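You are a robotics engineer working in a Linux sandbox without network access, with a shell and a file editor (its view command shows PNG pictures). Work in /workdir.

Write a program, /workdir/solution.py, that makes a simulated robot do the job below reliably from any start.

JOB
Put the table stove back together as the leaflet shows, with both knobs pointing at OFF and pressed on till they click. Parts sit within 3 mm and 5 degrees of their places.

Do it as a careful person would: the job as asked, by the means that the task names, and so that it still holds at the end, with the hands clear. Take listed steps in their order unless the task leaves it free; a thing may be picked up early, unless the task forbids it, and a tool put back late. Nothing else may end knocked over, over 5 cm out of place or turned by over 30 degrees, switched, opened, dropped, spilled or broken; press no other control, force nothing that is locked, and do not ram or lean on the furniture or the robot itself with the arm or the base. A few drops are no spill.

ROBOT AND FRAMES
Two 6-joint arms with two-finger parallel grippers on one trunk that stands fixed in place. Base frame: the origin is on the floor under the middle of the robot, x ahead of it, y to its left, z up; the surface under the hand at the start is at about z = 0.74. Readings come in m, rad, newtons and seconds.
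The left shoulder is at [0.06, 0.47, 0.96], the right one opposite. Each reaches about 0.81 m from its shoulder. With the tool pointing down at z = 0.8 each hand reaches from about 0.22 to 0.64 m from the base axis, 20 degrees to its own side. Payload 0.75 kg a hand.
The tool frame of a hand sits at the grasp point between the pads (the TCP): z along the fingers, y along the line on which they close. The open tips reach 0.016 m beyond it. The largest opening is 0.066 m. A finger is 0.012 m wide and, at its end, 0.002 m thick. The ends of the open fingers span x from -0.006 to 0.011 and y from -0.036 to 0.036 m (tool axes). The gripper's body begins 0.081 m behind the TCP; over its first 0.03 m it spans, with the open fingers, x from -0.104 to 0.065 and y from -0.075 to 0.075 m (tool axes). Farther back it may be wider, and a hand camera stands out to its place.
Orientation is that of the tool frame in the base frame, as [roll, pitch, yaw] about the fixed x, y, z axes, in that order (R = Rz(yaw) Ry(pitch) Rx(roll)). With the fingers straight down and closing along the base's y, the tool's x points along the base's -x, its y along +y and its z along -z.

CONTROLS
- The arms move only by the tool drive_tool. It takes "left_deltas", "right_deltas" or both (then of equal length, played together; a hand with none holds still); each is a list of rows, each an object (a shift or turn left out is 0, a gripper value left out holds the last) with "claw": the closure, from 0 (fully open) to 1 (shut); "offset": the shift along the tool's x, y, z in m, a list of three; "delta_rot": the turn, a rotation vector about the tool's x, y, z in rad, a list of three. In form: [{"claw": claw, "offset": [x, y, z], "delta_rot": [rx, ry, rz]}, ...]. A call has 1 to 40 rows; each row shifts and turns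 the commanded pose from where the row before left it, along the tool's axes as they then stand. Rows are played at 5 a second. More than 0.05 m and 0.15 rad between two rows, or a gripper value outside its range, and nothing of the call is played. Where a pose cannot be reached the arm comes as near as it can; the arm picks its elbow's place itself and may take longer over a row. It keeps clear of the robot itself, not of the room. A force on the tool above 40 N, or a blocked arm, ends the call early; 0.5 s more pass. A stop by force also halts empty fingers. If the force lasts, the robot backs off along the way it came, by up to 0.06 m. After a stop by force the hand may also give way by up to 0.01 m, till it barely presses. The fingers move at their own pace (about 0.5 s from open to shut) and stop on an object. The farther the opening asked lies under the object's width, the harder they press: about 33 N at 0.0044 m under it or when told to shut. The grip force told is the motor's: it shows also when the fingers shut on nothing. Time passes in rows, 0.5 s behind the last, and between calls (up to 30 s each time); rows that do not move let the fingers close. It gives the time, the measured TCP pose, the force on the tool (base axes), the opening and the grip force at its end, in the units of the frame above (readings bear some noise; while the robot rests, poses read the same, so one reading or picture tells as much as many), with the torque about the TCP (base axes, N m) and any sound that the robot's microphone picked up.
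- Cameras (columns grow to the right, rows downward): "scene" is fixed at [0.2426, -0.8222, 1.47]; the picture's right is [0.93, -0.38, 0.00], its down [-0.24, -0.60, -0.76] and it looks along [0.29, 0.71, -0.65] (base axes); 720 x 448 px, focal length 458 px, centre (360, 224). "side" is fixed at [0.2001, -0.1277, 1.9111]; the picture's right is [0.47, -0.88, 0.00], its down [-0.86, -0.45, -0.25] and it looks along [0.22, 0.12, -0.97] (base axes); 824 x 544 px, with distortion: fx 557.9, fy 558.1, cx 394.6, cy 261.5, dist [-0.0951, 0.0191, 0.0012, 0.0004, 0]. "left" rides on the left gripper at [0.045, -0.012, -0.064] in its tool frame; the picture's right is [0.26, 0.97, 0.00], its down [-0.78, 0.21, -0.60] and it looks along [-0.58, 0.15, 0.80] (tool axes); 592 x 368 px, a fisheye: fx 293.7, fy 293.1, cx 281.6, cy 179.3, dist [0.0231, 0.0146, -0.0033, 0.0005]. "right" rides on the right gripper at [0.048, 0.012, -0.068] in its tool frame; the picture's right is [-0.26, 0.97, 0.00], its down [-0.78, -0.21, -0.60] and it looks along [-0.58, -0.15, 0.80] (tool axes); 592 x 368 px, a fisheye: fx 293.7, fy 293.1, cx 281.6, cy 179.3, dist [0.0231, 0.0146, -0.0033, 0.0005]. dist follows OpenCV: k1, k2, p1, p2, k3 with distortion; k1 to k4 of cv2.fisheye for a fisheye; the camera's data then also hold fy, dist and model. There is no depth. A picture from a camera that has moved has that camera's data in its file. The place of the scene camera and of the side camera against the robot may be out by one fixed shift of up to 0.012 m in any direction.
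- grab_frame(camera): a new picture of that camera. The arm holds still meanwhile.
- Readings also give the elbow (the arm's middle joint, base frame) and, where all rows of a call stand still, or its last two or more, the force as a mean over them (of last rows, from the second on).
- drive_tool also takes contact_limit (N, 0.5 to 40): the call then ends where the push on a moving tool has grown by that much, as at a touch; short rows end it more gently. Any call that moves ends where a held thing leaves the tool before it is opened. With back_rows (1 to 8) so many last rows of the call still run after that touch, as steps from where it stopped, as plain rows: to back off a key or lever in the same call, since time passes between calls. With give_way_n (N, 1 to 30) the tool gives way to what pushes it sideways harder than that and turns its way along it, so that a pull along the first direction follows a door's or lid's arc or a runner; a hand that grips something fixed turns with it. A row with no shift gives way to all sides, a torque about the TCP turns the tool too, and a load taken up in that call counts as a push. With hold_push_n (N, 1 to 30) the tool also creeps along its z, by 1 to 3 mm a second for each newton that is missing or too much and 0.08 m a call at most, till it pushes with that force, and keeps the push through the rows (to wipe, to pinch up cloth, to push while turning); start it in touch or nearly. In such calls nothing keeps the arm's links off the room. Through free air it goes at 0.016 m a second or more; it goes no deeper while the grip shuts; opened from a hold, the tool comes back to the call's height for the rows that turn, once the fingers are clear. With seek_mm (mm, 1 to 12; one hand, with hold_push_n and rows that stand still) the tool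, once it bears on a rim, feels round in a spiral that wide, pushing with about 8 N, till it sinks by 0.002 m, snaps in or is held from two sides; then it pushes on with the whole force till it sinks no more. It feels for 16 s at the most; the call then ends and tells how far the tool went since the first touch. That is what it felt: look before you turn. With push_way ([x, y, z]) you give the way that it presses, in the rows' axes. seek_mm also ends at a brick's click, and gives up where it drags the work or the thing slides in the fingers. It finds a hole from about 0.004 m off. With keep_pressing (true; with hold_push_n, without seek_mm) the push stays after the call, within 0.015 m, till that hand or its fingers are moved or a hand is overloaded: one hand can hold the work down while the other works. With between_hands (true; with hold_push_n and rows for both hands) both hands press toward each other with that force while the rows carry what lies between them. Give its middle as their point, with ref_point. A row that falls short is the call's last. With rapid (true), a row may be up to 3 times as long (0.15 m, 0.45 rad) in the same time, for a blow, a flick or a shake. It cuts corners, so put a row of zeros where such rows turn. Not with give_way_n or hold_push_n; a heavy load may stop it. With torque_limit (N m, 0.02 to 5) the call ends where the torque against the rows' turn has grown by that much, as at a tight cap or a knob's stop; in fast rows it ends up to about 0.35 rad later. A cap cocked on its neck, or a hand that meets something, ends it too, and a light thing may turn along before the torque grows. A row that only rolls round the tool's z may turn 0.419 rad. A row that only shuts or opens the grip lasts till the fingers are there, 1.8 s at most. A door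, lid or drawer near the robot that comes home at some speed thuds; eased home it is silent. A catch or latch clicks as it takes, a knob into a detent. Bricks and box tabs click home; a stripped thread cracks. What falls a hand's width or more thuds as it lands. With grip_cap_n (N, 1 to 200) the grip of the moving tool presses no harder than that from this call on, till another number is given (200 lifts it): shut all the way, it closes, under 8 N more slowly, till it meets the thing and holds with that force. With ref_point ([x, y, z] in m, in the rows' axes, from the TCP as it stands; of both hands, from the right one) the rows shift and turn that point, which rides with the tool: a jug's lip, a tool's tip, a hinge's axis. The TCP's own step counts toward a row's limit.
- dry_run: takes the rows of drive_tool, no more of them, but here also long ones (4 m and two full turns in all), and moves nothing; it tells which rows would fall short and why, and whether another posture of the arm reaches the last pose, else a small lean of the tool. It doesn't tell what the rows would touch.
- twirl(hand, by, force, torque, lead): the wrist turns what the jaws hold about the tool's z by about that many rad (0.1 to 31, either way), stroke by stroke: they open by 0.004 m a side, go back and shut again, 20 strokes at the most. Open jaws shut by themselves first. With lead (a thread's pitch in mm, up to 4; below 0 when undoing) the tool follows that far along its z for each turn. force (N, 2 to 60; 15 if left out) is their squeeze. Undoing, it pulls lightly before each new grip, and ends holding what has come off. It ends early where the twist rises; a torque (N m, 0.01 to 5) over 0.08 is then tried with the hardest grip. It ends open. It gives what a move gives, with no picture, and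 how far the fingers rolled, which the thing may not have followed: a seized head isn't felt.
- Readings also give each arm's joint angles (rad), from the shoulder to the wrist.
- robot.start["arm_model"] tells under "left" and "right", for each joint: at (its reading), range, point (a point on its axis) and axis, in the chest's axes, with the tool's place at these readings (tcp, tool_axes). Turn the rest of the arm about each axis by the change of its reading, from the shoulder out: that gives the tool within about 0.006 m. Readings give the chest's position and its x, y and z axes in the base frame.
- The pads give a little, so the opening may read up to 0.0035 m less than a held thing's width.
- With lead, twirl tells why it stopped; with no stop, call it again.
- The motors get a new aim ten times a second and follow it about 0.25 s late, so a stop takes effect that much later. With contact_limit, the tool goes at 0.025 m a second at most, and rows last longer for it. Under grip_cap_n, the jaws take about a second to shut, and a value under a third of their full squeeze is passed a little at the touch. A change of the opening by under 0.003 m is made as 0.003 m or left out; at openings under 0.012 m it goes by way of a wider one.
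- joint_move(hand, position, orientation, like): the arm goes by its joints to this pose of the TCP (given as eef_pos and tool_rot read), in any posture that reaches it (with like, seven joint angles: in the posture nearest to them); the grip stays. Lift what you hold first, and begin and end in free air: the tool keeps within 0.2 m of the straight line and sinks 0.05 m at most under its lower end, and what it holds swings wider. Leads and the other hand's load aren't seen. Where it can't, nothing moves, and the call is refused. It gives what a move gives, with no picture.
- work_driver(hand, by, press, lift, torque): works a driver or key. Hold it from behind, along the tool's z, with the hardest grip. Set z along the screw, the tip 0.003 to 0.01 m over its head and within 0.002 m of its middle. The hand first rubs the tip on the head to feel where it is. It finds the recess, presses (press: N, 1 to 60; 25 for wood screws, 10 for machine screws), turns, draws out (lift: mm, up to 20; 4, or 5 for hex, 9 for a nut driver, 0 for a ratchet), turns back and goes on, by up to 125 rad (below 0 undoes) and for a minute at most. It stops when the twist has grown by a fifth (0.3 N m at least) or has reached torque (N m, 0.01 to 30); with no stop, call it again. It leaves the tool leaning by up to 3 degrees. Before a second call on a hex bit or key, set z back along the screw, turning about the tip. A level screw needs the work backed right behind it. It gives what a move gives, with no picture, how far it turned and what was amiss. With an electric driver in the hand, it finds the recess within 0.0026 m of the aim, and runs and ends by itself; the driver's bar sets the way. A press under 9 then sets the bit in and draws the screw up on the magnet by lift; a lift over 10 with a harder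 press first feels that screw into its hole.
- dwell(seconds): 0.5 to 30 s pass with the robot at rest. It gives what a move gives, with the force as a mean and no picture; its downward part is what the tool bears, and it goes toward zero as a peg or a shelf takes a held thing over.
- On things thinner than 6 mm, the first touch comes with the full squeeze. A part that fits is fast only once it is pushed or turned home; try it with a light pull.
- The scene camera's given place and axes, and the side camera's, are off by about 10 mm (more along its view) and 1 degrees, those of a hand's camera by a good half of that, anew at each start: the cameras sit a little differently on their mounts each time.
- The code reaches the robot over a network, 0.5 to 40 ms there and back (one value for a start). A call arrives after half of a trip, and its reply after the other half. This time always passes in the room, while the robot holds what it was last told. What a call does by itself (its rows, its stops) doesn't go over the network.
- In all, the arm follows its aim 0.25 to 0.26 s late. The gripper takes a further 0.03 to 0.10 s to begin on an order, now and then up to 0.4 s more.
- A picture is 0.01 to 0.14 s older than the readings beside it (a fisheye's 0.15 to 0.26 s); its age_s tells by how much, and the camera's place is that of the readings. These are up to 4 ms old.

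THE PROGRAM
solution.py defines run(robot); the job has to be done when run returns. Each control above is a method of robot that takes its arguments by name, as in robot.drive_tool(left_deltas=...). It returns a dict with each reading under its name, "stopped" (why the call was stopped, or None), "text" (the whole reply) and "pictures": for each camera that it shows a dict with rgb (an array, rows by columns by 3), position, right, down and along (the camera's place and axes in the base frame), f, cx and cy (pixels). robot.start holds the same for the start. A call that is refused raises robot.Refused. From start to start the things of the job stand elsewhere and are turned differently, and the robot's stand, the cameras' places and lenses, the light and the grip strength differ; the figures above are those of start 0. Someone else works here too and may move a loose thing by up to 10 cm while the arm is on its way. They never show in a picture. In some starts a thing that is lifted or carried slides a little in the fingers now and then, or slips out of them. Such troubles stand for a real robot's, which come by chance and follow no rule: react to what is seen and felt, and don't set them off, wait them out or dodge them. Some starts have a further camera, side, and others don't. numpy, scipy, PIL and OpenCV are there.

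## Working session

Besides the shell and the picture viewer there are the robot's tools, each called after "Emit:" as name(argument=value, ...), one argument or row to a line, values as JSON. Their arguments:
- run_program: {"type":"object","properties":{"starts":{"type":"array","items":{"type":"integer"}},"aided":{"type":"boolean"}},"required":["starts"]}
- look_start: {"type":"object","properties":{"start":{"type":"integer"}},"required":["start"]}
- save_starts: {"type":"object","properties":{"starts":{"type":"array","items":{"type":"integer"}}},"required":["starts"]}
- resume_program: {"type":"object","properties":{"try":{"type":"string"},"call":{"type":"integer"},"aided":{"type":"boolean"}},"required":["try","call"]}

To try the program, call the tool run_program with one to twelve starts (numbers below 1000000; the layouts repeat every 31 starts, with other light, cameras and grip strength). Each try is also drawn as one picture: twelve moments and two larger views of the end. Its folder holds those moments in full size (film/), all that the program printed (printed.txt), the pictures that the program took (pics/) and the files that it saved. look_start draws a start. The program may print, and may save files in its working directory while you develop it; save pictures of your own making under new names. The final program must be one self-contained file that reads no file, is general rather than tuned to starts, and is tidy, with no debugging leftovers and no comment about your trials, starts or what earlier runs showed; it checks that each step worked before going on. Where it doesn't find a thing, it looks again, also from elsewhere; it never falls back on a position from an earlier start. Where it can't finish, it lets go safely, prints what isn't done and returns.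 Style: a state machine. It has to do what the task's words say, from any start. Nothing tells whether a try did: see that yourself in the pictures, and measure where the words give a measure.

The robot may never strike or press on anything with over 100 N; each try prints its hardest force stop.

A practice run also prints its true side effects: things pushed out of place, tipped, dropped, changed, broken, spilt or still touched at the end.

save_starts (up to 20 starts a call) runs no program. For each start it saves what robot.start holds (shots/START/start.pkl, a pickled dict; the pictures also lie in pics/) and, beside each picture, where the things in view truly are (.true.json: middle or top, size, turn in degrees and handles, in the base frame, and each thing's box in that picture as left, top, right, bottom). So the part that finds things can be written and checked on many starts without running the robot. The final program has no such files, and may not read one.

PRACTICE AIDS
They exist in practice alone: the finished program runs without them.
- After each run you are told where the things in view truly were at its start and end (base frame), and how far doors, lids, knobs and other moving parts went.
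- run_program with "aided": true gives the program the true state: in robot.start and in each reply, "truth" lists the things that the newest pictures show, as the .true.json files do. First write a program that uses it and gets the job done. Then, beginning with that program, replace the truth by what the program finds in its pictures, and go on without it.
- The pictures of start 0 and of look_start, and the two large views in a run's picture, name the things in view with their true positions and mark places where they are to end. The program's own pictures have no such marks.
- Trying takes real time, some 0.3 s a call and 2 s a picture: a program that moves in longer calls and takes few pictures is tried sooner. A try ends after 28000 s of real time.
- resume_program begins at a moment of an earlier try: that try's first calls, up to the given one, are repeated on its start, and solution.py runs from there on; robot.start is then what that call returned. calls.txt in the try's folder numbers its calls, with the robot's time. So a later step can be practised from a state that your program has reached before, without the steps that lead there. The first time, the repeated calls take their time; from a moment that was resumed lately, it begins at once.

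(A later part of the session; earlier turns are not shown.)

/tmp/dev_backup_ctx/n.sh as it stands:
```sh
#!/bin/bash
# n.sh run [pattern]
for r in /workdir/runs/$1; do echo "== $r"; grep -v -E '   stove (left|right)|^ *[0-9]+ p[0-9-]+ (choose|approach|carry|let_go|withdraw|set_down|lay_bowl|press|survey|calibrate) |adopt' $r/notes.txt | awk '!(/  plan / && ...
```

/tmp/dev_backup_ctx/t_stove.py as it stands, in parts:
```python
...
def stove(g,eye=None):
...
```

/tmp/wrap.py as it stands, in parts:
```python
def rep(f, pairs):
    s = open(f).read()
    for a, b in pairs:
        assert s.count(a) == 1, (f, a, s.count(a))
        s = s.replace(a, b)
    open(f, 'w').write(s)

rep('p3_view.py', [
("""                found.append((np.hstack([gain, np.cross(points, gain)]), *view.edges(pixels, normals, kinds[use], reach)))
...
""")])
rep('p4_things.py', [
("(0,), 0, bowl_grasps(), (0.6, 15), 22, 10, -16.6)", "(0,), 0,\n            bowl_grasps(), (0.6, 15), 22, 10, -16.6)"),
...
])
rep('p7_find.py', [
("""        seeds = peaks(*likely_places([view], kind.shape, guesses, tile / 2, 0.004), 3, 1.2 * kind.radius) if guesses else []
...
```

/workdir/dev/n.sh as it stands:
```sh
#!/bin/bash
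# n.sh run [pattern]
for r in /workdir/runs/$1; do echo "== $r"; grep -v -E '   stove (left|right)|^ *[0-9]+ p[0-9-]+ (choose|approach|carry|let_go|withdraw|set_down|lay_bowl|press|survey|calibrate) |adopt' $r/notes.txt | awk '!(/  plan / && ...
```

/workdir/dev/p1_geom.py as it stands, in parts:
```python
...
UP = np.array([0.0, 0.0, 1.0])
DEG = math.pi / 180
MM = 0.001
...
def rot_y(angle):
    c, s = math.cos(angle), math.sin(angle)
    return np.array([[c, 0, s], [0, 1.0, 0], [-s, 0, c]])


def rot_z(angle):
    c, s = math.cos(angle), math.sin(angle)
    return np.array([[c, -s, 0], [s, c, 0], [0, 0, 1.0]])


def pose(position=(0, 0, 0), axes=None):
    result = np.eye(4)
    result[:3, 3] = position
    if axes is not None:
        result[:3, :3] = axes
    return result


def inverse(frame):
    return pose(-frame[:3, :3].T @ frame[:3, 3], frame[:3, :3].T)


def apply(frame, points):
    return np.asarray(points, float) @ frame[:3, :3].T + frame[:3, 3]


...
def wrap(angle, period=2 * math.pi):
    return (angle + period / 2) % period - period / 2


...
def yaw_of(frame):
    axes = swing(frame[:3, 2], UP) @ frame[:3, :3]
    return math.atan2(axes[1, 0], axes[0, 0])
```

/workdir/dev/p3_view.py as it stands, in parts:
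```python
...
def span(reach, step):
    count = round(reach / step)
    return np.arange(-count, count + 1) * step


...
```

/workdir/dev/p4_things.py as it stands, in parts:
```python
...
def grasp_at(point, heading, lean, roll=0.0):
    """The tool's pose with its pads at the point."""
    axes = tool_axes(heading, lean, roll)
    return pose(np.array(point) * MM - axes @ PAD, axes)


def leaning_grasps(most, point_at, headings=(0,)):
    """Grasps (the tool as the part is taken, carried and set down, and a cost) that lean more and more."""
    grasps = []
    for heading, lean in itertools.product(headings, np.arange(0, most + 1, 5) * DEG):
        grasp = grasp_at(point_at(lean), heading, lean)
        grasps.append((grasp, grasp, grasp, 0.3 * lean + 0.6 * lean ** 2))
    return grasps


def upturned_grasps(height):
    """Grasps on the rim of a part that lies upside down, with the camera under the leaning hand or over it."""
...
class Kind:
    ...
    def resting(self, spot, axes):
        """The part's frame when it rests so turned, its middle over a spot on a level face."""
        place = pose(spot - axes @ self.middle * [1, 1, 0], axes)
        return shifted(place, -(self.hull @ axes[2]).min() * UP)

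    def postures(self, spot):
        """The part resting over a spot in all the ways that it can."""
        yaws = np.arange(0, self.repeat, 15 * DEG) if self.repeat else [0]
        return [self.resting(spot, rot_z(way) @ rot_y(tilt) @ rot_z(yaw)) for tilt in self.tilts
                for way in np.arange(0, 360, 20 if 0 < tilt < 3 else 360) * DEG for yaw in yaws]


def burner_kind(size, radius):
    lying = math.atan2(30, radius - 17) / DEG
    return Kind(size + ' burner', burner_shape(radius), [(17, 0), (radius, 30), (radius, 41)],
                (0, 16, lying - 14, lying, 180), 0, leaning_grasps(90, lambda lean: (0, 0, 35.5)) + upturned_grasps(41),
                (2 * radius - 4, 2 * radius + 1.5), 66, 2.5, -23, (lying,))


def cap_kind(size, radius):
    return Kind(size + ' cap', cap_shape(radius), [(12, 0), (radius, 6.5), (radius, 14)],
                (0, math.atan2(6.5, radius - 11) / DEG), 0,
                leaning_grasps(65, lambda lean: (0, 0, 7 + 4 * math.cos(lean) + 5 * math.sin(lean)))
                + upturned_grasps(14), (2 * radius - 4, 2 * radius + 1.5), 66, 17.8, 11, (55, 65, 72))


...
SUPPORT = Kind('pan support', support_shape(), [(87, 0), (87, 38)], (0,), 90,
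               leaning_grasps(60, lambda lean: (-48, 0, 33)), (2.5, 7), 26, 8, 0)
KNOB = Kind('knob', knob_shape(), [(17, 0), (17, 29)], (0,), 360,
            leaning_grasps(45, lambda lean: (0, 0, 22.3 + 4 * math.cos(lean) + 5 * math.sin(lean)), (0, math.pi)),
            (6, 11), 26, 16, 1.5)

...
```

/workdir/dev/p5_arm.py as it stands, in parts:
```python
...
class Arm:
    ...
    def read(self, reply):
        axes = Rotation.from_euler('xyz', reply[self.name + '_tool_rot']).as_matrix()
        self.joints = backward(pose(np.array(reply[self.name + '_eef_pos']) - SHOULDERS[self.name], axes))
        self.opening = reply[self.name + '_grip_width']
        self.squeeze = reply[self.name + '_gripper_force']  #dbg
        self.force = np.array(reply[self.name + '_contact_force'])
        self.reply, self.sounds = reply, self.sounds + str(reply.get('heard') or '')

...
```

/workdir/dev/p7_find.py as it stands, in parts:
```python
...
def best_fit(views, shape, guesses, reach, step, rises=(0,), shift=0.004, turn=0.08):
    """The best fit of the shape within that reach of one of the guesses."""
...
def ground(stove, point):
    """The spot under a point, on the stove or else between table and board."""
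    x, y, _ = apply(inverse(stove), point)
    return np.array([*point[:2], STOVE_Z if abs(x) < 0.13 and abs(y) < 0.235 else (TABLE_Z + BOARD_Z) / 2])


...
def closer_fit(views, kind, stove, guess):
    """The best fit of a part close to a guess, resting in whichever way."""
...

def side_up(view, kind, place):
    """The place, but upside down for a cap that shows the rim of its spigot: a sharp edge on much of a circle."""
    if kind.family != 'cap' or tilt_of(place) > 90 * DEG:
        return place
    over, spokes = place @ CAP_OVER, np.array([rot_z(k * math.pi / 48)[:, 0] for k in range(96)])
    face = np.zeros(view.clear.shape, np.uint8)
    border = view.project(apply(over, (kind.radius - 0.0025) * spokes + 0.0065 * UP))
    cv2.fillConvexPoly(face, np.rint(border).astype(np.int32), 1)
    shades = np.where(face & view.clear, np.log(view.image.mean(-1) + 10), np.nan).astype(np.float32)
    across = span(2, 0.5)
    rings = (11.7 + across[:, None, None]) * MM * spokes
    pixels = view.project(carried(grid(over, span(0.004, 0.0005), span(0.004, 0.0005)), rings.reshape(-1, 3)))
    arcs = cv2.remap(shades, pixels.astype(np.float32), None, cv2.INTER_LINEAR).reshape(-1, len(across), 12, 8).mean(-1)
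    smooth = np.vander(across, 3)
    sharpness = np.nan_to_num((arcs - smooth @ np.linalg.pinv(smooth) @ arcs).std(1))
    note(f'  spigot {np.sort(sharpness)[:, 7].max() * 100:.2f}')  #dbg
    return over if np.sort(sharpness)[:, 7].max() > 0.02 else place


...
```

Emit:
run_program(
  starts=[0,3,5,7,13,16,20,22],
  aided=true,
)

```text
start 0: the program ran to its end; ended at 1854 s after 1261 calls; force stops 0; side effects: none; picture: runs/040_start0/film.png
truly, at the start (base frame, m): table stove middle [0.51, 0.0, 0.782], turned -90.0 degrees; drip bowl middle [0.347, 0.428, 0.757], turned 95.0 degrees; pan support middle [0.583, 0.419, 0.767], turned 115.0 degrees; small burner middle [0.328, 0.196, 0.768], turned -175.0 degrees; small burner cap middle [0.281, 0.108, 0.755], turned -98.0 degrees; drip bowl middle [0.37, -0.421, 0.757], turned 103.0 degrees; pan support middle [0.645, -0.341, 0.767], turned -179.0 degrees; large burner middle [0.308, -0.199, 0.768], turned -23.0 degrees; large burner cap middle [0.315, -0.09, 0.755], turned -90.0 degrees; stove knob middle [0.315, 0.031, 0.762], turned -125.0 degrees; stove knob middle [0.315, -0.031, 0.762], turned -55.0 degrees; narrow white board middle [0.315, 0.0, 0.744], turned -90.0 degrees; long grey board middle [0.488, -0.358, 0.744], turned -90.0 degrees
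truly, at the end (base frame, m): table stove middle [0.51, 0.0, 0.782], turned -90.0 degrees; drip bowl middle [0.52, 0.311, 0.757], turned 130.0 degrees; pan support middle [0.524, 0.288, 0.809], turned 70.0 degrees; small burner middle [0.536, 0.122, 0.805], turned -136.0 degrees; small burner cap middle [0.508, 0.106, 0.805], turned -30.0 degrees; drip bowl middle [0.535, -0.12, 0.8], turned 35.0 degrees; pan support middle [0.536, -0.122, 0.827], turned -135.0 degrees; large burner middle [0.535, -0.122, 0.805], turned -171.0 degrees; large burner cap middle [0.536, -0.122, 0.826], turned -44.0 degrees; stove knob middle [0.414, 0.033, 0.824], turned -90.0 degrees; stove knob middle [0.414, -0.033, 0.824], turned -89.0 degrees; long white board middle [0.462, 0.403, 0.744], turned -97.0 degrees; white cake box right front ear middle [0.361, 0.649, 0.741], turned to -0.0 degrees (shut 90.0, open 0.0); long grey board middle [0.488, -0.358, 0.744], turned -90.0 degrees; white cake box right side middle [0.468, 0.649, 0.741], turned to -0.0 degrees (shut 90.0, open 0.0); folded orange t-shirt middle [0.605, -0.575, 0.771], turned -89.0 degrees
truly, parts that move: white cake box right side turns from 90 (shut) to 0 (open) degrees: -0 at the start, -0 to -0 on the way, -0 at the end; white cake box right back ear turns from 90 (shut) to 0 (open) degrees: 0 at the start, 0 to 0 on the way, 0 at the end; white cake box right front ear turns from 90 (shut) to 0 (open) degrees: -0 at the start, -0 to -0 on the way, -0 at the end; white cake box inner wall turns from 90 (shut) to 0 (open) degrees: -0 at the start, -0 to -0 on the way, -0 at the end; white cake box wall top turns from 90 (shut) to 0 (open) degrees: -0 at the start, -0 to -0 on the way, -0 at the end; white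 cake box right lid wing turns from 90 (shut) to 0 (open) degrees: 0 at the start, 0 to 0 on the way, 0 at the end
lost ['left drip bowl', 'left small cap', 'left pan support']

start 3: the program ran to its end; ended at 1799 s after 1203 calls; force stops 0; side effects: none; picture: runs/040_start3/film.png
truly, at the start (base frame, m): table stove middle [0.56, 0.0, 0.782], turned -90.0 degrees; drip bowl middle [0.398, 0.449, 0.757], turned 95.0 degrees; pan support middle [0.594, 0.458, 0.767], turned -95.0 degrees; small burner middle [0.338, 0.235, 0.76], turned -15.0 degrees; small burner cap middle [0.314, 0.14, 0.751], turned -68.0 degrees; drip bowl middle [0.41, -0.365, 0.757], turned -90.0 degrees; pan support middle [0.598, -0.365, 0.767], turned -45.0 degrees; large burner middle [0.368, -0.198, 0.768], turned 88.0 degrees; large burner cap middle [0.365, -0.09, 0.755], turned -90.0 degrees; stove knob middle [0.365, 0.031, 0.762], turned -125.0 degrees; stove knob middle [0.365, -0.031, 0.762], turned -55.0 degrees; narrow white board middle [0.365, 0.0, 0.744], turned -90.0 degrees; long white board middle [0.509, 0.384, 0.744], turned -85.0 degrees; long grey board middle [0.51, -0.365, 0.744], turned -90.0 degrees
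truly, at the end (base frame, m): table stove middle [0.56, 0.0, 0.782], turned -90.0 degrees; drip bowl middle [0.585, 0.122, 0.8], turned -4.0 degrees; pan support middle [0.644, 0.262, 0.803], turned -120.0 degrees; small burner middle [0.586, 0.122, 0.805], turned 18.0 degrees; small burner cap middle [0.585, 0.122, 0.826], turned 4.0 degrees; drip bowl middle [0.584, -0.121, 0.8], turned -155.0 degrees; pan support middle [0.584, -0.122, 0.827], turned -45.0 degrees; large burner middle [0.586, -0.123, 0.805], turned 57.0 degrees; large burner cap middle [0.586, -0.123, 0.826], turned -43.0 degrees; stove knob middle [0.464, 0.033, 0.824], turned -91.0 degrees; stove knob middle [0.357, -0.077, 0.765], turned 131.0 degrees; white cake box right front ear middle [0.411, 0.649, 0.741], turned to -0.0 degrees (shut 90.0, open 0.0); long white board middle [0.509, 0.385, 0.744], turned -85.0 degrees; long grey board middle [0.51, -0.365, 0.744], turned -90.0 degrees; white cake box right side middle [0.518, 0.649, 0.741], turned to -0.0 degrees (shut 90.0, open 0.0); white cake box inner wall middle [0.358, 0.76, 0.741], turned to -0.0 degrees (shut 90.0, open 0.0)
truly, parts that move: white cake box right side turns from 90 (shut) to 0 (open) degrees: -0 at the start, -0 to -0 on the way, -0 at the end; white cake box right back ear turns from 90 (shut) to 0 (open) degrees: 0 at the start, 0 to 0 on the way, 0 at the end; white cake box right front ear turns from 90 (shut) to 0 (open) degrees: -0 at the start, -0 to -0 on the way, -0 at the end; white cake box inner wall turns from 90 (shut) to 0 (open) degrees: -0 at the start, -0 to -0 on the way, -0 at the end; white cake box front wall turns from 90 (shut) to 0 (open) degrees: -0 at the start, -0 to -0 on the way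, -0 at the end; white cake box right lid wing turns from 90 (shut) to 0 (open) degrees: 0 at the start, 0 to 0 on the way, 0 at the end
lost ['left pan support', 'right knob']

start 5: the program ran to its end; ended at 1484 s after 1052 calls; force stops 0; side effects: none; picture: runs/040_start5/film.png
truly, at the start (base frame, m): table stove middle [0.56, 0.0, 0.782], turned -90.0 degrees; drip bowl middle [0.405, 0.395, 0.757], turned -87.0 degrees; pan support middle [0.637, 0.466, 0.766], turned -17.0 degrees; small burner middle [0.361, 0.196, 0.768], turned 83.0 degrees; small burner cap middle [0.348, 0.127, 0.755], turned -84.0 degrees; drip bowl middle [0.373, -0.428, 0.757], turned 179.0 degrees; pan support middle [0.598, -0.365, 0.767], turned -45.0 degrees; large burner middle [0.345, -0.237, 0.763], turned -11.0 degrees; large burner cap middle [0.365, -0.09, 0.755], turned -90.0 degrees; stove knob middle [0.365, 0.031, 0.762], turned -125.0 degrees; stove knob middle [0.365, -0.031, 0.762], turned -55.0 degrees; narrow white board middle [0.365, 0.0, 0.744], turned -90.0 degrees; long white board middle [0.505, 0.4, 0.744], turned -87.0 degrees
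truly, at the end (base frame, m): table stove middle [0.56, 0.0, 0.782], turned -90.0 degrees; drip bowl middle [0.588, 0.122, 0.8], turned -141.0 degrees; pan support middle [0.613, 0.293, 0.802], turned -30.0 degrees; small burner middle [0.586, 0.123, 0.805], turned 47.0 degrees; small burner cap middle [0.586, 0.123, 0.826], turned -104.0 degrees; drip bowl middle [0.586, -0.118, 0.8], turned 90.0 degrees; pan support middle [0.584, -0.122, 0.827], turned -45.0 degrees; large burner middle [0.586, -0.122, 0.805], turned 43.0 degrees; large burner cap middle [0.587, -0.122, 0.826], turned -105.0 degrees; stove knob middle [0.464, 0.033, 0.824], turned -89.0 degrees; stove knob middle [0.464, -0.033, 0.824], turned -89.0 degrees; white cake box right front ear middle [0.411, 0.649, 0.741], turned to -0.0 degrees (shut 90.0, open 0.0); long white board middle [0.505, 0.4, 0.744], turned -87.0 degrees; long grey board middle [0.51, -0.365, 0.744], turned -90.0 degrees; white cake box right side middle [0.518, 0.649, 0.741], turned to -0.0 degrees (shut 90.0, open 0.0); white cake box inner wall middle [0.358, 0.76, 0.741], turned to -0.0 degrees (shut 90.0, open 0.0)
truly, parts that move: white cake box right side turns from 90 (shut) to 0 (open) degrees: -0 at the start, -0 to -0 on the way, -0 at the end; white cake box right front ear turns from 90 (shut) to 0 (open) degrees: -0 at the start, -0 to -0 on the way, -0 at the end; white cake box inner wall turns from 90 (shut) to 0 (open) degrees: -0 at the start, -0 to -0 on the way, -0 at the end; white cake box right back ear turns from 90 (shut) to 0 (open) degrees: 0 at the start, 0 to 0 on the way, 0 at the end; white cake box right lid wing turns from 90 (shut) to 0 (open) degrees: 0 at the start, 0 to 0 on the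 way, 0 at the end
lost ['left pan support']

start 7: the program ran to its end; ended at 1696 s after 1153 calls; force stops 0; side effects: none; picture: runs/040_start7/film.png
truly, at the start (base frame, m): table stove middle [0.56, 0.0, 0.782], turned -90.0 degrees; drip bowl middle [0.373, 0.369, 0.757], turned -53.0 degrees; pan support middle [0.653, 0.408, 0.766], turned -68.0 degrees; small burner middle [0.333, 0.182, 0.768], turned 83.0 degrees; small burner cap middle [0.341, 0.094, 0.755], turned -177.0 degrees; drip bowl middle [0.372, -0.435, 0.757], turned 6.0 degrees; pan support middle [0.598, -0.365, 0.767], turned -45.0 degrees; large burner middle [0.34, -0.206, 0.768], turned -3.0 degrees; large burner cap middle [0.418, -0.301, 0.755], turned -105.0 degrees; stove knob middle [0.365, 0.031, 0.762], turned -125.0 degrees; stove knob middle [0.365, -0.031, 0.762], turned -55.0 degrees; narrow white board middle [0.365, 0.0, 0.744], turned -90.0 degrees; long grey board middle [0.51, -0.365, 0.744], turned -90.0 degrees; long white board middle [0.501, 0.373, 0.744], turned -87.0 degrees
truly, at the end (base frame, m): table stove middle [0.56, 0.0, 0.782], turned -90.0 degrees; drip bowl middle [0.584, 0.121, 0.8], turned 35.0 degrees; pan support middle [0.585, 0.123, 0.827], turned -135.0 degrees; small burner middle [0.587, 0.122, 0.805], turned -154.0 degrees; small burner cap middle [0.549, 0.114, 0.806], turned 75.0 degrees; drip bowl middle [0.585, -0.122, 0.8], turned -85.0 degrees; pan support middle [0.641, -0.263, 0.804], turned -48.0 degrees; large burner middle [0.587, -0.122, 0.805], turned 21.0 degrees; large burner cap middle [0.587, -0.122, 0.826], turned -75.0 degrees; stove knob middle [0.464, 0.033, 0.824], turned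 -91.0 degrees; stove knob middle [0.464, -0.033, 0.824], turned -90.0 degrees; white cake box right front ear middle [0.411, 0.649, 0.741], turned to -0.0 degrees (shut 90.0, open 0.0); long grey board middle [0.51, -0.365, 0.744], turned -90.0 degrees; long white board middle [0.501, 0.373, 0.744], turned -87.0 degrees; white cake box right side middle [0.518, 0.649, 0.741], turned to -0.0 degrees (shut 90.0, open 0.0); white cake box inner wall middle [0.358, 0.76, 0.741], turned to -0.0 degrees (shut 90.0, open 0.0)
truly, parts that move: white cake box right side turns from 90 (shut) to 0 (open) degrees: -0 at the start, -0 to -0 on the way, -0 at the end; white cake box right back ear turns from 90 (shut) to 0 (open) degrees: 0 at the start, 0 to 0 on the way, 0 at the end; white cake box right front ear turns from 90 (shut) to 0 (open) degrees: -0 at the start, -0 to -0 on the way, -0 at the end; white cake box inner wall turns from 90 (shut) to 0 (open) degrees: -0 at the start, -0 to -0 on the way, -0 at the end; white cake box right lid wing turns from 90 (shut) to 0 (open) degrees: 0 at the start, 0 to 0 on the way, 0 at the end
lost ['left small cap', 'right pan support']

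start 13: the program ran to its end; ended at 1584 s after 1079 calls; force stops 0; side effects: none; picture: runs/040_start13/film.png
truly, at the start (base frame, m): table stove middle [0.56, 0.0, 0.782], turned -90.0 degrees; drip bowl middle [0.402, 0.391, 0.757], turned -83.0 degrees; pan support middle [0.606, 0.478, 0.767], turned -78.0 degrees; small burner middle [0.358, 0.215, 0.768], turned -6.0 degrees; small burner cap middle [0.355, 0.096, 0.755], turned -91.0 degrees; drip bowl middle [0.371, -0.377, 0.757], turned 97.0 degrees; pan support middle [0.598, -0.365, 0.767], turned -45.0 degrees; large burner middle [0.338, -0.186, 0.768], turned 170.0 degrees; large burner cap middle [0.353, -0.084, 0.755], turned -91.0 degrees; stove knob middle [0.354, 0.037, 0.762], turned -126.0 degrees; stove knob middle [0.354, -0.025, 0.762], turned -56.0 degrees; narrow white board middle [0.354, 0.006, 0.744], turned -91.0 degrees; long grey board middle [0.51, -0.365, 0.744], turned -90.0 degrees; long white board middle [0.501, 0.404, 0.744], turned -83.0 degrees
truly, at the end (base frame, m): table stove middle [0.56, 0.0, 0.782], turned -90.0 degrees; drip bowl middle [0.586, 0.119, 0.8], turned -60.0 degrees; pan support middle [0.587, 0.123, 0.827], turned -135.0 degrees; small burner middle [0.586, 0.122, 0.805], turned 26.0 degrees; small burner cap middle [0.55, 0.101, 0.804], turned -45.0 degrees; drip bowl middle [0.585, -0.12, 0.8], turned 65.0 degrees; pan support middle [0.586, -0.122, 0.827], turned -45.0 degrees; large burner middle [0.586, -0.122, 0.805], turned -45.0 degrees; large burner cap middle [0.402, -0.061, 0.748], turned -99.0 degrees; stove knob middle [0.38, 0.03, 0.765], turned -116.0 degrees; stove knob middle [0.464, -0.033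, 0.824], turned -89.0 degrees; long white board middle [0.501, 0.404, 0.744], turned -83.0 degrees; white cake box right front ear middle [0.411, 0.65, 0.741], turned to -0.0 degrees (shut 90.0, open 0.0); long grey board middle [0.51, -0.365, 0.744], turned -90.0 degrees; white cake box right side middle [0.518, 0.65, 0.741], turned to -0.0 degrees (shut 90.0, open 0.0); white cake box inner wall middle [0.358, 0.76, 0.741], turned to -0.0 degrees (shut 90.0, open 0.0)
truly, parts that move: white cake box right side turns from 90 (shut) to 0 (open) degrees: -0 at the start, -0 to -0 on the way, -0 at the end; white cake box right back ear turns from 90 (shut) to 0 (open) degrees: 0 at the start, 0 to 0 on the way, 0 at the end; white cake box right front ear turns from 90 (shut) to 0 (open) degrees: -0 at the start, -0 to -0 on the way, -0 at the end; white cake box inner wall turns from 90 (shut) to 0 (open) degrees: -0 at the start, -0 to -0 on the way, -0 at the end; white cake box front wall turns from 90 (shut) to 0 (open) degrees: -0 at the start, -0 to -0 on the way, -0 at the end; white cake box right lid wing turns from 90 (shut) to 0 (open) degrees: 0 at the start, 0 to 0 on the way, 0 at the end
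lost ['left small cap', 'right large cap', 'left knob']

start 16: the program ran to its end; ended at 1089 s after 716 calls; force stops 0; side effects: none; picture: runs/040_start16/film.png
truly, at the start (base frame, m): table stove middle [0.51, 0.06, 0.782], turned -90.0 degrees; drip bowl middle [0.337, 0.441, 0.757], turned 164.0 degrees; pan support middle [0.609, 0.478, 0.766], turned 175.0 degrees; small burner middle [0.313, 0.259, 0.768], turned -153.0 degrees; small burner cap middle [0.293, 0.182, 0.755], turned 28.0 degrees; drip bowl middle [0.343, -0.296, 0.757], turned -91.0 degrees; pan support middle [0.53, -0.283, 0.767], turned -92.0 degrees; large burner middle [0.296, -0.135, 0.768], turned -35.0 degrees; large burner cap middle [0.309, -0.034, 0.755], turned -89.0 degrees; stove knob middle [0.307, 0.087, 0.762], turned -124.0 degrees; stove knob middle [0.308, 0.025, 0.762], turned -54.0 degrees; narrow white board middle [0.307, 0.056, 0.744], turned -89.0 degrees; long grey board middle [0.443, -0.298, 0.744], turned -91.0 degrees; long white board middle [0.482, 0.426, 0.744], turned -93.0 degrees
truly, at the end (base frame, m): table stove middle [0.51, 0.06, 0.782], turned -90.0 degrees; drip bowl middle [0.535, 0.182, 0.8], turned -155.0 degrees; pan support middle [0.534, 0.182, 0.827], turned 135.0 degrees; small burner middle [0.536, 0.182, 0.805], turned -115.0 degrees; small burner cap middle [0.535, 0.182, 0.826], turned 61.0 degrees; drip bowl middle [0.534, -0.06, 0.8], turned 148.0 degrees; pan support middle [0.535, -0.062, 0.827], turned -45.0 degrees; large burner middle [0.536, -0.062, 0.805], turned -18.0 degrees; large burner cap middle [0.535, -0.062, 0.826], turned -32.0 degrees; stove knob middle [0.414, 0.092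, 0.824], turned -90.0 degrees; stove knob middle [0.414, 0.026, 0.824], turned -90.0 degrees; long white board middle [0.482, 0.427, 0.744], turned -93.0 degrees; long grey board middle [0.443, -0.298, 0.744], turned -91.0 degrees; white cake box right front ear middle [0.361, 0.699, 0.741], turned to -0.0 degrees (shut 90.0, open 0.0); folded orange t-shirt middle [0.605, -0.525, 0.771], turned -89.0 degrees; white cake box right side middle [0.468, 0.699, 0.741], turned to -0.0 degrees (shut 90.0, open 0.0)
truly, parts that move: white cake box right side turns from 90 (shut) to 0 (open) degrees: -0 at the start, -0 to -0 on the way, -0 at the end; white cake box right back ear turns from 90 (shut) to 0 (open) degrees: 0 at the start, 0 to 0 on the way, 0 at the end; white cake box right front ear turns from 90 (shut) to 0 (open) degrees: -0 at the start, -0 to -0 on the way, -0 at the end; white cake box inner wall turns from 90 (shut) to 0 (open) degrees: -0 at the start, -0 to -0 on the way, -0 at the end; white cake box wall top turns from 90 (shut) to 0 (open) degrees: -0 at the start, -0 to -0 on the way, -0 at the end; white cake box front wall turns from 90 (shut) to 0 (open) degrees: -0 at the start, -0 to -0 on the way, -0 at the end; white cake box right lid wing turns from 90 (shut) to 0 (open) degrees: 0 at the start, 0 to 0 on the way, 0 at the end
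lost []

start 20: the program ran to its end; ended at 2062 s after 1399 calls; force stops 0; side effects: stove burner small on the floor; stove burner small was dropped, not set down; stove support large was dropped, not set down; stove support small was dropped, not set down; picture: runs/040_start20/film.png
truly, at the start (base frame, m): table stove middle [0.56, -0.1, 0.782], turned -90.0 degrees; drip bowl middle [0.418, 0.277, 0.757], turned -76.0 degrees; pan support middle [0.666, 0.384, 0.765], turned -152.0 degrees; small burner middle [0.385, 0.149, 0.764], turned 4.0 degrees; small burner cap middle [0.358, -0.009, 0.755], turned -91.0 degrees; drip bowl middle [0.359, -0.53, 0.757], turned -77.0 degrees; pan support middle [0.561, -0.442, 0.767], turned 92.0 degrees; large burner middle [0.364, -0.327, 0.76], turned 79.0 degrees; large burner cap middle [0.354, -0.189, 0.755], turned -91.0 degrees; stove knob middle [0.357, -0.068, 0.762], turned -126.0 degrees; stove knob middle [0.355, -0.13, 0.762], turned -56.0 degrees; narrow white board middle [0.356, -0.099, 0.744], turned -91.0 degrees; long white board middle [0.515, 0.301, 0.744], turned -76.0 degrees
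truly, at the end (base frame, m): table stove middle [0.56, -0.1, 0.782], turned -90.0 degrees; drip bowl middle [0.564, 0.157, 0.795], turned 2.0 degrees; pan support middle [0.585, 0.022, 0.827], turned 135.0 degrees; small burner middle [0.059, 0.269, 0.02], turned -126.0 degrees; small burner cap middle [0.358, -0.009, 0.755], turned -91.0 degrees; drip bowl middle [0.406, -0.406, 0.757], turned -129.0 degrees; pan support middle [0.586, -0.222, 0.827], turned 136.0 degrees; large burner middle [0.586, -0.222, 0.805], turned 57.0 degrees; large burner cap middle [0.585, -0.223, 0.826], turned -132.0 degrees; stove knob middle [0.464, -0.067, 0.824], turned -90.0 degrees; stove knob middle [0.464, -0.133, 0.824], turned -90.0 degrees; white cake box right front ear middle [0.411, 0.549, 0.741], turned to -0.0 degrees (shut 90.0, open 0.0); white cake box inner wall middle [0.358, 0.66, 0.741], turned to -0.0 degrees (shut 90.0, open 0.0); long grey board middle [0.51, -0.465, 0.744], turned -90.0 degrees; white cake box wall top middle [0.385, 0.66, 0.741], turned to -0.0 degrees (shut 90.0, open 0.0); white cake box front wall middle [0.413, 0.66, 0.741], turned to -0.0 degrees (shut 90.0, open 0.0)
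truly, parts that move: white cake box right side turns from 90 (shut) to 0 (open) degrees: -0 at the start, -0 to -0 on the way, -0 at the end; white cake box right back ear turns from 90 (shut) to 0 (open) degrees: 0 at the start, 0 to 0 on the way, 0 at the end; white cake box right front ear turns from 90 (shut) to 0 (open) degrees: -0 at the start, -0 to -0 on the way, -0 at the end; white cake box inner wall turns from 90 (shut) to 0 (open) degrees: -0 at the start, -0 to -0 on the way, -0 at the end; white cake box wall top turns from 90 (shut) to 0 (open) degrees: -0 at the start, -0 to -0 on the way, -0 at the end; white cake box front wall turns from 90 (shut) to 0 (open) degrees: -0 at the start, -0 to -0 on the way, -0 at the end; white cake box right lid wing turns from 90 (shut) to 0 (open) degrees: 0 at the start, 0 to 0 on the way, 0 at the end
lost ['left drip bowl', 'right drip bowl', 'left small burner', 'left small cap']

start 22: the program ran to its end; ended at 1231 s after 798 calls; force stops 0; side effects: stove support large was dropped, not set down; stove cap large was dropped, not set down; stove bowl large was dropped, not set down; picture: runs/040_start22/film.png
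truly, at the start (base frame, m): table stove middle [0.51, 0.1, 0.782], turned -90.0 degrees; drip bowl middle [0.383, 0.531, 0.757], turned -36.0 degrees; pan support middle [0.598, 0.545, 0.766], turned -92.0 degrees; small burner middle [0.314, 0.291, 0.768], turned -119.0 degrees; small burner cap middle [0.304, 0.191, 0.755], turned -88.0 degrees; drip bowl middle [0.328, -0.333, 0.757], turned -145.0 degrees; pan support middle [0.59, -0.242, 0.767], turned 93.0 degrees; large burner middle [0.317, -0.143, 0.765], turned -53.0 degrees; large burner cap middle [0.311, 0.011, 0.755], turned -88.0 degrees; stove knob middle [0.306, 0.132, 0.762], turned -123.0 degrees; stove knob middle [0.309, 0.07, 0.762], turned -53.0 degrees; narrow white board middle [0.307, 0.101, 0.744], turned -88.0 degrees; long white board middle [0.478, 0.476, 0.744], turned -92.0 degrees; long grey board middle [0.466, -0.258, 0.744], turned -90.0 degrees
truly, at the end (base frame, m): table stove middle [0.51, 0.1, 0.782], turned -90.0 degrees; drip bowl middle [0.537, 0.22, 0.8], turned -34.0 degrees; pan support middle [0.539, 0.224, 0.83], turned -135.0 degrees; small burner middle [0.536, 0.222, 0.805], turned 4.0 degrees; small burner cap middle [0.535, 0.222, 0.826], turned -118.0 degrees; drip bowl middle [0.536, -0.02, 0.8], turned 154.0 degrees; pan support middle [0.534, -0.022, 0.827], turned 135.0 degrees; large burner middle [0.536, -0.022, 0.805], turned -118.0 degrees; large burner cap middle [0.536, -0.022, 0.826], turned 160.0 degrees; stove knob middle [0.414, 0.133, 0.824], turned -90.0 degrees; stove knob middle [0.414, 0.067, 0.824], turned -90.0 degrees; long white board middle [0.48, 0.477, 0.744], turned -92.0 degrees; long grey board middle [0.468, -0.258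, 0.744], turned -90.0 degrees; white cake box right front ear middle [0.361, 0.749, 0.741], turned to -0.0 degrees (shut 90.0, open 0.0); folded orange t-shirt middle [0.605, -0.475, 0.771], turned -89.0 degrees; folded grey t-shirt middle [0.615, -0.471, 0.75], turned -91.0 degrees
truly, parts that move: white cake box right side turns from 90 (shut) to 0 (open) degrees: -0 at the start, -0 to -0 on the way, -0 at the end; white cake box right back ear turns from 90 (shut) to 0 (open) degrees: 0 at the start, 0 to 0 on the way, 0 at the end; white cake box right front ear turns from 90 (shut) to 0 (open) degrees: -0 at the start, -0 to -0 on the way, -0 at the end; white cake box right lid wing turns from 90 (shut) to 0 (open) degrees: 0 at the start, 0 to 0 on the way, 0 at the end
lost []
```

```bash
cd /workdir/dev; ./n.sh '040_start*' 'DROP|FELL|LOST' | awk '/DROP/{d=$0} /FELL/{f=$0} /LOST/{print d; print f; print} /==/{print}' | cut -c1-170
```

```text
== /workdir/runs/040_start0
p26 DROP left drip bowl share 0.68 at [5.7 221.4 64.6]
p26 FELL [([14.0, 277.0, -24.0], 36), ([-137.0, -425.0, -51.0], 0)]
p74 LOST left drip bowl
p100 DROP left small cap share 0.82 at [-11.3 103.7 65.]
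p100 FELL [([3.0, 102.0, -2.0], 64)]
p129 LOST left small cap
p139 DROP left pan support share 0.60 at [8.7 261.2 89.7]
p139 FELL [([20.0, 284.0, 1.0], 20), ([139.0, -346.0, -41.0], 0)]
p203 LOST left pan support
== /workdir/runs/040_start13
p58 DROP left small cap share 0.78 at [-19.1 102.5 67.4]
p58 FELL [([-12.0, 100.0, -4.0], 14)]
p71 LOST left small cap
p73 DROP right large cap share 0.36 at [-161.6 -79.8 68.6]
p73 FELL [([-160.0, -81.0, -60.0], 3)]
p89 LOST right large cap
p110 DROP left knob share 0.59 at [-162.8 25.4 59.8]
p110 FELL [([-181.0, 29.0, -43.0], 86), ([-210.0, -25.0, -46.0], 0)]
p150 LOST left knob
== /workdir/runs/040_start16
== /workdir/runs/040_start20
p23 DROP left drip bowl share 0.65 at [-11.8 197.1 99.6]
p23 FELL [([-1.0, 256.0, -13.0], 52), ([-206.0, -431.0, -51.0], 0)]
p87 LOST left drip bowl
p89 DROP right drip bowl share 0.56 at [-92.5 -250.1 53.9]
p89 FELL [([-1.0, 256.0, -13.0], 52), ([-91.0, -278.0, -17.0], 34)]
p153 LOST right drip bowl
p155 DROP left small burner share 0.23 at [-164.3 241.7 57.8]
p155 FELL [([-236.0, 352.0, -42.0], 162)]
p211 LOST left small burner
p155 DROP left small burner share 0.23 at [-164.3 241.7 57.8]
p155 FELL [([-236.0, 352.0, -42.0], 162)]
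p211 LOST left small cap
== /workdir/runs/040_start22
== /workdir/runs/040_start3
p67 DROP left pan support share 0.73 at [46.3 205.4 89.5]
p67 FELL [([79.0, 264.0, -5.0], 26), ([34.0, -363.0, -41.0], 0)]
p131 LOST left pan support
p152 DROP right knob share 0.67 at [-142.6 -25.5 61.5]
p152 FELL [([-101.0, 35.0, 16.0], 0), ([-208.0, -76.0, -43.0], 86)]
p204 LOST right knob
== /workdir/runs/040_start5
p71 DROP left pan support share 0.55 at [50.2 297.5 87.]
p71 FELL [([50.0, 290.0, -6.0], 25), ([40.0, -374.0, -41.0], 0)]
p135 LOST left pan support
== /workdir/runs/040_start7
p58 DROP left small cap share 0.87 at [2.9 115.8 62.]
p58 FELL [([-14.0, 117.0, -2.0], 162)]
p82 LOST left small cap
p105 DROP right pan support share 0.60 at [50.8 -234.2 95.2]
p105 FELL [([21.0, 127.0, 19.0], 0), ([80.0, -258.0, -4.0], 27)]
p169 LOST right pan support
```

```bash
cd /workdir/dev; show(){ awk "/DROP $2/{on=1} on{print} /LOST $2/{exit}" /workdir/runs/$1/notes.txt | grep -E 'adopt|NO PLAN|plan |pre |TROUBLE|closed' | sed -E 's/^ *[0-9]+ //; s/ +/ /g' | cut -c1-130 | head -${3:-7}; echo; }; show 040_start0 'left drip bowl'; show 040_start20 'left drip bowl'; show 040_start20 'right drip bowl'; show 040_start3 'left pan support'; show 040_start5 'left pan support'; show 040_start7 'right pan support';  show 040_start7 'left small cap'; show 040_start13 'left small cap'; show 040_start13 'right large cap'; show 040_start3 'right knob'; show 040_start13 'left knob'
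```

```text
p26 TROUBLE test drop
p39 adopt left drip bowl s0.85 q0.90/217 at [-141.1 -420.8 -50.6] tilt 0
p40 adopt left drip bowl s0.85 q0.94/146 at [-141.3 -420.9 -50.4] tilt 0
p55 adopt left drip bowl s0.87 q0.92/221 at [-141.4 -420.8 -50.3] tilt 0
p56 adopt left drip bowl s0.86 q0.94/147 at [-141.4 -420.8 -50.4] tilt 0
p71 adopt left drip bowl s0.84 q0.90/214 at [-141.2 -420.9 -50.4] tilt 0
p72 adopt left drip bowl s0.84 q0.92/143 at [-141.3 -420.9 -50.4] tilt 0

p23 TROUBLE test drop
p36 adopt left drip bowl s0.83 q0.88/225 at [-202.6 -429.9 -50.4] tilt 0
p51 adopt left drip bowl s0.80 q0.91/95 at [-202.5 -429.9 -50.4] tilt 0
p52 adopt left drip bowl s0.83 q0.88/229 at [-202.7 -429.9 -50.4] tilt 0
p68 adopt left drip bowl s0.84 q0.88/230 at [-202.7 -429.8 -49.9] tilt 0
p84 adopt left drip bowl s0.82 q0.87/226 at [-202.7 -429.9 -50.2] tilt 0

p89 TROUBLE test drop

p67 TROUBLE test drop
p81 adopt left pan support s0.79 q0.87/138 at [ 36.2 -364.9 -40.6] tilt 0
p83 adopt left pan support s0.82 q0.91/131 at [ 38.1 -366.4 -40.5] tilt 0
p97 adopt left pan support s0.80 q0.88/140 at [ 36.6 -365. -40.2] tilt 0
p98 adopt left pan support s0.82 q0.86/262 at [ 36.6 -365.3 -39.5] tilt 0
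p99 adopt left pan support s0.82 q0.90/131 at [ 38.2 -366.5 -40.7] tilt 0
p113 adopt left pan support s0.80 q0.88/140 at [ 36.5 -364.9 -40.4] tilt 0

p71 TROUBLE test drop
p85 adopt left pan support s0.78 q0.86/130 at [ 44.3 -371.9 -40.2] tilt 0
p86 adopt left pan support s0.81 q0.85/250 at [ 44.3 -372. -39.2] tilt 0
p87 adopt left pan support s0.82 q0.91/129 at [ 45.8 -372.9 -40.2] tilt 0
p101 adopt left pan support s0.80 q0.88/137 at [ 44.2 -371.7 -40.7] tilt 0
p103 adopt left pan support s0.82 q0.90/128 at [ 45.7 -372.4 -40. ] tilt 0
p117 adopt left pan support s0.79 q0.87/135 at [ 44.2 -371.7 -40.3] tilt 0

p105 TROUBLE test drop

p58 TROUBLE test drop
p62 adopt left small cap s0.54 q0.68/54 at [-61.9 110.5 16.2] tilt 31
p62 plan left cost 0.71 lean 1>30 final True
p63 pre left small cap s0.05 q0.10/7 at [-71.8 101.5 7.9] tilt 29 moved [-10. -8.9 -8.3]
p74 adopt left small cap s0.60 q0.77/40 at [-45.5 84.5 10.8] tilt 25
p74 plan left cost 1.36 lean 11>35 final True
p75 pre left small cap s0.23 q0.27/20 at [-37.6 92.1 14.7] tilt 30 moved [7.9 7.4 3.9]

p58 TROUBLE test drop
p61 adopt left small cap s0.57 q0.63/94 at [-13.5 101.1 -2.7] tilt 15
p61 NO PLAN
p65 adopt left small cap s0.54 q0.62/64 at [-57.2 105.8 16.6] tilt 34
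p65 plan left cost 0.51 lean 6>35 final True
p66 pre left small cap s0.01 q0.02/1 at [-65.8 98.1 3.7] tilt 0 moved [ -8.6 -7.7 -12.8]
p69 adopt left small cap s0.55 q0.61/91 at [-13.4 100.9 -2.9] tilt 16

p73 TROUBLE test drop
p75 adopt right large cap s0.69 q0.76/112 at [-159.7 -80.7 -61.6] tilt 2
p75 plan right cost 0.41 lean 20>20 final True
p76 pre right large cap s0.66 q0.80/57 at [-159.7 -80.7 -61.6] tilt 2 moved [0.1 0. 0.1]
p76 plan right cost 0.41 lean 20>20 final True
p76 closed 56.8 33 [-0.5 -0.6 -0.4]
p77 TROUBLE no clear way

p152 TROUBLE test drop
p161 adopt right knob s0.54 q0.67/42 at [ 47. 142.2 16.2] tilt 13
p161 NO PLAN
p172 adopt right knob s0.54 q0.80/33 at [ 47. 130.2 14.1] tilt 7
p172 NO PLAN

p110 TROUBLE test drop
p112 adopt left knob s0.76 q0.94/60 at [-210.4 -26. -45.7] tilt 3
p113 adopt left knob s0.73 q0.88/72 at [-210.5 -24.9 -45.2] tilt 2
p114 adopt left knob s0.55 q0.63/65 at [63.9 55.1 8.9] tilt 27
p114 NO PLAN
p118 adopt left knob s0.60 q0.70/69 at [53.1 55.4 12.3] tilt 27
p118 NO PLAN
```

```bash
cd /workdir/dev; python - <<'E'
import glob,re,collections
import numpy as np
N=collections.Counter(); 
for f in sorted(glob.glob('/workdir/runs/0[234]*_start*/notes.txt')):
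    run=f.split('/')[3]
    if int(run[:3])<25 or int(run[:3]) in (35,36): continue
    part=None
    for l in open(f):
        m=re.match(r' *\d+ p\d+ (take|carry) (left|right) (.*)',l)
        if m:
            part=m.group(3).strip()
            if m.group(1)=='take': N[part]+=1
        m=re.search(r'load w ([\d.]+) q([\d.]+)/\d+ \[([^\]]*)\]',l)
        if m and part!='drip bowl':
            v=np.array(m.group(3).split(),float)
            if abs(v[2])>2.6 and float(m.group(2))>.5: print(run,part,v)
        if 'TROUBLE' in l and ('slipped' in l or 'left the tool' in l): print(run,part,'OUT')
print(N)
E
```

```text
028_start12 pan support [ -2.9  -0.   -9.9   4.5 191.5]
028_start13 pan support OUT
030_start20 large cap OUT
030_start25 small burner OUT
030_start25 pan support [-0.3  0.1 -4.7  1.8 88.2]
030_start25 pan support OUT
030_start25 knob [-0.3  0.1 -3.9  1.6  0.9]
030_start27 pan support [-1.4  0.1 -4.5 -2.1 73.5]
030_start27 knob [   5.1   -0.2    3.1  -27.6 -118.2]
030_start29 small burner OUT
030_start29 pan support [ -3.3   0.9  -7.5   3.2 149.3]
031_start10 knob [ 1.9 -1.  -3.3 12.5  1.8]
031_start15 small burner [ 0.3 -1.5 -3.9  5.9  0.6]
031_start2 small burner OUT
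031_start25 pan support [ -1.1   0.6  -6.5   1.2 134.2]
031_start28 knob [ 2.3  0.4 -5.2  2.   1.5]
032_start32 pan support OUT
032_start34 small burner OUT
032_start34 small cap [-1.2  0.2 -7.   0.5  1.7]
032_start34 pan support [-1.   0.2 -3.4  0.1 65. ]
032_start34 pan support [-1.3 -0.1 -4.2 -0.3 91.2]
032_start35 small burner [  0.3   0.7  -7.2 -10.7  36.5]
032_start35 pan support [-0.5 -1.2 -2.9  1.2 60.5]
032_start36 large burner [  0.4  -0.8  -4.9  -3.  -68.4]
032_start38 large cap OUT
032_start38 knob [ 0.1  0.5 -4.4 -1.9  2.4]
032_start40 knob [ 1.1 -0.4 -2.7  1.8  0.8]
032_start44 large cap OUT
032_start44 pan support [-1.1 -0.8 -4.2 -1.3 96.7]
032_start44 knob [ 1.9  0.7 -5.  -2.3  1.5]
033_start45 small burner [  0.4  -1.4  -4.8  -4.2 -25.4]
033_start45 pan support OUT
033_start45 pan support [-1.2  0.2 -3.7  3.4 70.8]
033_start48 small burner [  1.3  -0.6  -4.2  -0.2 -35.3]
033_start48 large cap OUT
033_start48 large cap OUT
033_start48 pan support [-0.4 -0.7 -3.4  2.8 70.9]
037_start102 pan support [-0.9  0.2 -2.9  0.1 65.2]
040_start13 large burner OUT
040_start13 pan support [-0.4 -0.8 -3.7  0.7 66.6]
040_start13 pan support OUT
040_start13 knob [ 2.9 -0.3 -4.2  1.9  6.3]
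040_start20 small burner OUT
040_start5 pan support [-1.5  0.5 -4.1 -3.6 74.8]
040_start7 large cap OUT
Counter({'drip bowl': 143, 'pan support': 140, 'knob': 128, 'large cap': 73, 'small burner': 72, 'large burner': 65, 'small cap': 60})
```

```bash
cd /workdir/dev; cat t_lib.py | head -30; python - <<'E'
exec(open('/tmp/wrap.py').read().split("rep('p3_view.py'")[0])
rep('p4_things.py', [
('''def leaning_grasps(most, point_at, headings=(0,)):
    """Grasps (the tool as the part is taken, carried and set down, and a cost) that lean more and more."""
    grasps = []
    for heading, lean in itertools.product(headings, np.arange(0, most + 1, 5) * DEG):
        grasp = grasp_at(point_at(lean), heading, lean)
        grasps.append((grasp, grasp, grasp, 0.3 * lean + 0.6 * lean ** 2))
''', '''def leaning_grasps(most, point_at, depths, headings=(0,)):
    """Grasps (the tool as the part is taken, carried and set down, and a cost) that lean more and more.

    The fingers reach past the point by one of the depths; the deepest holds best, and so costs least."""
    grasps = []
    for heading, lean, depth in itertools.product(headings, np.arange(0, most + 1, 5) * DEG, depths):
        grasp = grasp_at(point_at(lean), heading, lean) @ pose(depth * MM * UP)
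        grasps.append((grasp, grasp, grasp, 0.3 * lean + 0.6 * lean ** 2 + 0.2 * (max(depths) - depth)))
'''),
('''    def postures(self, spot):
        """The part resting over a spot in all the ways that it can."""
        yaws = np.arange(0, self.repeat, 15 * DEG) if self.repeat else [0]
        return [self.resting(spot, rot_z(way) @ rot_y(tilt) @ rot_z(yaw)) for tilt in self.tilts
                for way in np.arange(0, 360, 20 if 0 < tilt < 3 else 360) * DEG for yaw in yaws]
''', '''    def postures(self, spot, slants=None):
        """The part over a spot, at each of the slants (a heading and a tilt) or else in all the ways that it rests."""
        slants = slants or [(heading, tilt) for tilt in self.tilts
                            for heading in np.arange(0, 360, 20 if 0 < tilt < 3 else 360) * DEG]
        yaws = np.arange(0, self.repeat, 15 * DEG) if self.repeat else [0]
        return [self.resting(spot, rot_z(way) @ rot_y(tilt) @ rot_z(yaw)) for way, tilt in slants for yaw in yaws]
'''),
('''                (0, 16, lying - 14, lying, 180), 0, leaning_grasps(90, lambda lean: (0, 0, 35.5)) + upturned_grasps(41),
                (2 * radius - 4, 2 * radius + 1.5), 66, 2.5, -23, (lying,))
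''', '''                (0, 16, lying - 14, lying, 180), 0,
                leaning_grasps(90, lambda lean: (0, 0, 35.5), (0, 7)) + upturned_grasps(41),
                (2 * radius - 5, 2 * radius + 1.5), 66, 2.5, -23, (lying,))
'''),
('''7 + 4 * math.cos(lean) + 5 * math.sin(lean)))
                + upturned''', '''7 + 4 * math.cos(lean) + 5 * math.sin(lean)), (0, 3))
                + upturned'''),
("leaning_grasps(60, lambda lean: (-48, 0, 33)), (2.5, 7), 26, 8, 0)", "leaning_grasps(60, lambda lean: (-48, 0, 33), (0, 5)), (2, 7), 26, 8, 0)"),
('''            leaning_grasps(45, lambda lean: (0, 0, 22.3 + 4 * math.cos(lean) + 5 * math.sin(lean)), (0, math.pi)),
''', '''            leaning_grasps(45, lambda lean: (0, 0, 22.3 + 4 * math.cos(lean) + 5 * math.sin(lean)), (0,), (0, math.pi)),
'''),
])
rep('p7_find.py', [
('''def side_up(view, kind, place):''', '''def leaning_fit(views, kind, stove, point):
    """The best fit of a wide part that has fallen near the point, and leans on the side of the stove."""
    x, y, _ = apply(inverse(stove), point)
    spot = ground(stove, apply(stove, [x, math.copysign(0.27, y), 0]))
    headings = yaw_of(stove) + math.copysign(90 * DEG, y) + span(45 * DEG, 15 * DEG)
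    guesses = kind.postures(spot, list(itertools.product(headings, np.arange(15, 56, 5) * DEG)))
    return closer_fit(views, kind, stove, best_fit(views, kind.shape, guesses, 0.04, 0.004, turn=0.15).place)


def side_up(view, kind, place):''')])
E
```

```text
import sys,pickle,time,os
for f in ('p1_geom','p2_shape','p3_view','p4_things','p5_arm','p6_room','p7_find'): exec(open(f'/workdir/dev/{f}.py').read())
sys.path.insert(0,'/workdir'); sys.path.insert(0,'/workdir/dev'); os.chdir('/workdir')
from summ2 import truth
from sheet import sheet
from dbg import draw,crop
np.set_printoptions(suppress=True,precision=1,linewidth=170)
NAMES={'drip bowl':'drip bowl','small burner':'small burner','large burner':'large burner','small cap':'small burner cap','large cap':'large burner cap','pan support':'pan support','knob':'stove knob'}
def survey(s):
    d=pickle.load(open(f'runs/011_start{s}/survey.pkl','rb')); views=[]
    for n in ('left','right'):
        a=Arm.__new__(Arm); a.name=n; e,a.mount,a.told_mount=d['arms'][n]; a.set_errors(e)
        for p,o in d['raw'][n][6:]: a.opening=o; views.append(a.view_of({'pictures':{n:p}}))
    return views,d['stove']
class FakeArm(Arm):
    def __init__(s,n,e=None):
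        s.name=n; s.set_errors(np.zeros(17) if e is None else e); s.home=pose([0.3,SHOULDERS[n][1],1.03],tool_axes(0)); s.joints=s.joints_for(s.home); s.opening=.066
def true_place(t,kind,way=None):
    yaw=(t['yaw']+90)*DEG; ax=rot_z(yaw)
    if t['tilt']: ax=rot_z(yaw if way is None else way)@rot_y(t['tilt']*DEG)@(rot_z(yaw-way) if way is not None else np.eye(3))
    return pose(np.array(t['centre'])-ax@kind.middle,ax)
def true_room(s,way=None):
    T=truth(s); r=Room(); st=[t for t in T if t['name']=='table stove'][0]; r.stove=pose([*st['centre'][:2],STOVE_Z],rot_z((st['yaw']+90)*DEG))
    for p in r.parts:
        t=max((t for t in T if t['name']==NAMES[p.kind.name]),key=lambda t:t['centre'][1]*(1 if p.side=='left' else -1)); p.place=true_place(t,p.kind,way)
    return r
def lean_of(T): return math.acos(-T[2,2])/DEG
import glob
KINDS={k.name:k for k in (BOWL,*BURNERS.values(),*CAPS.values(),SUPPORT,KNOB)}
def load(run):
```

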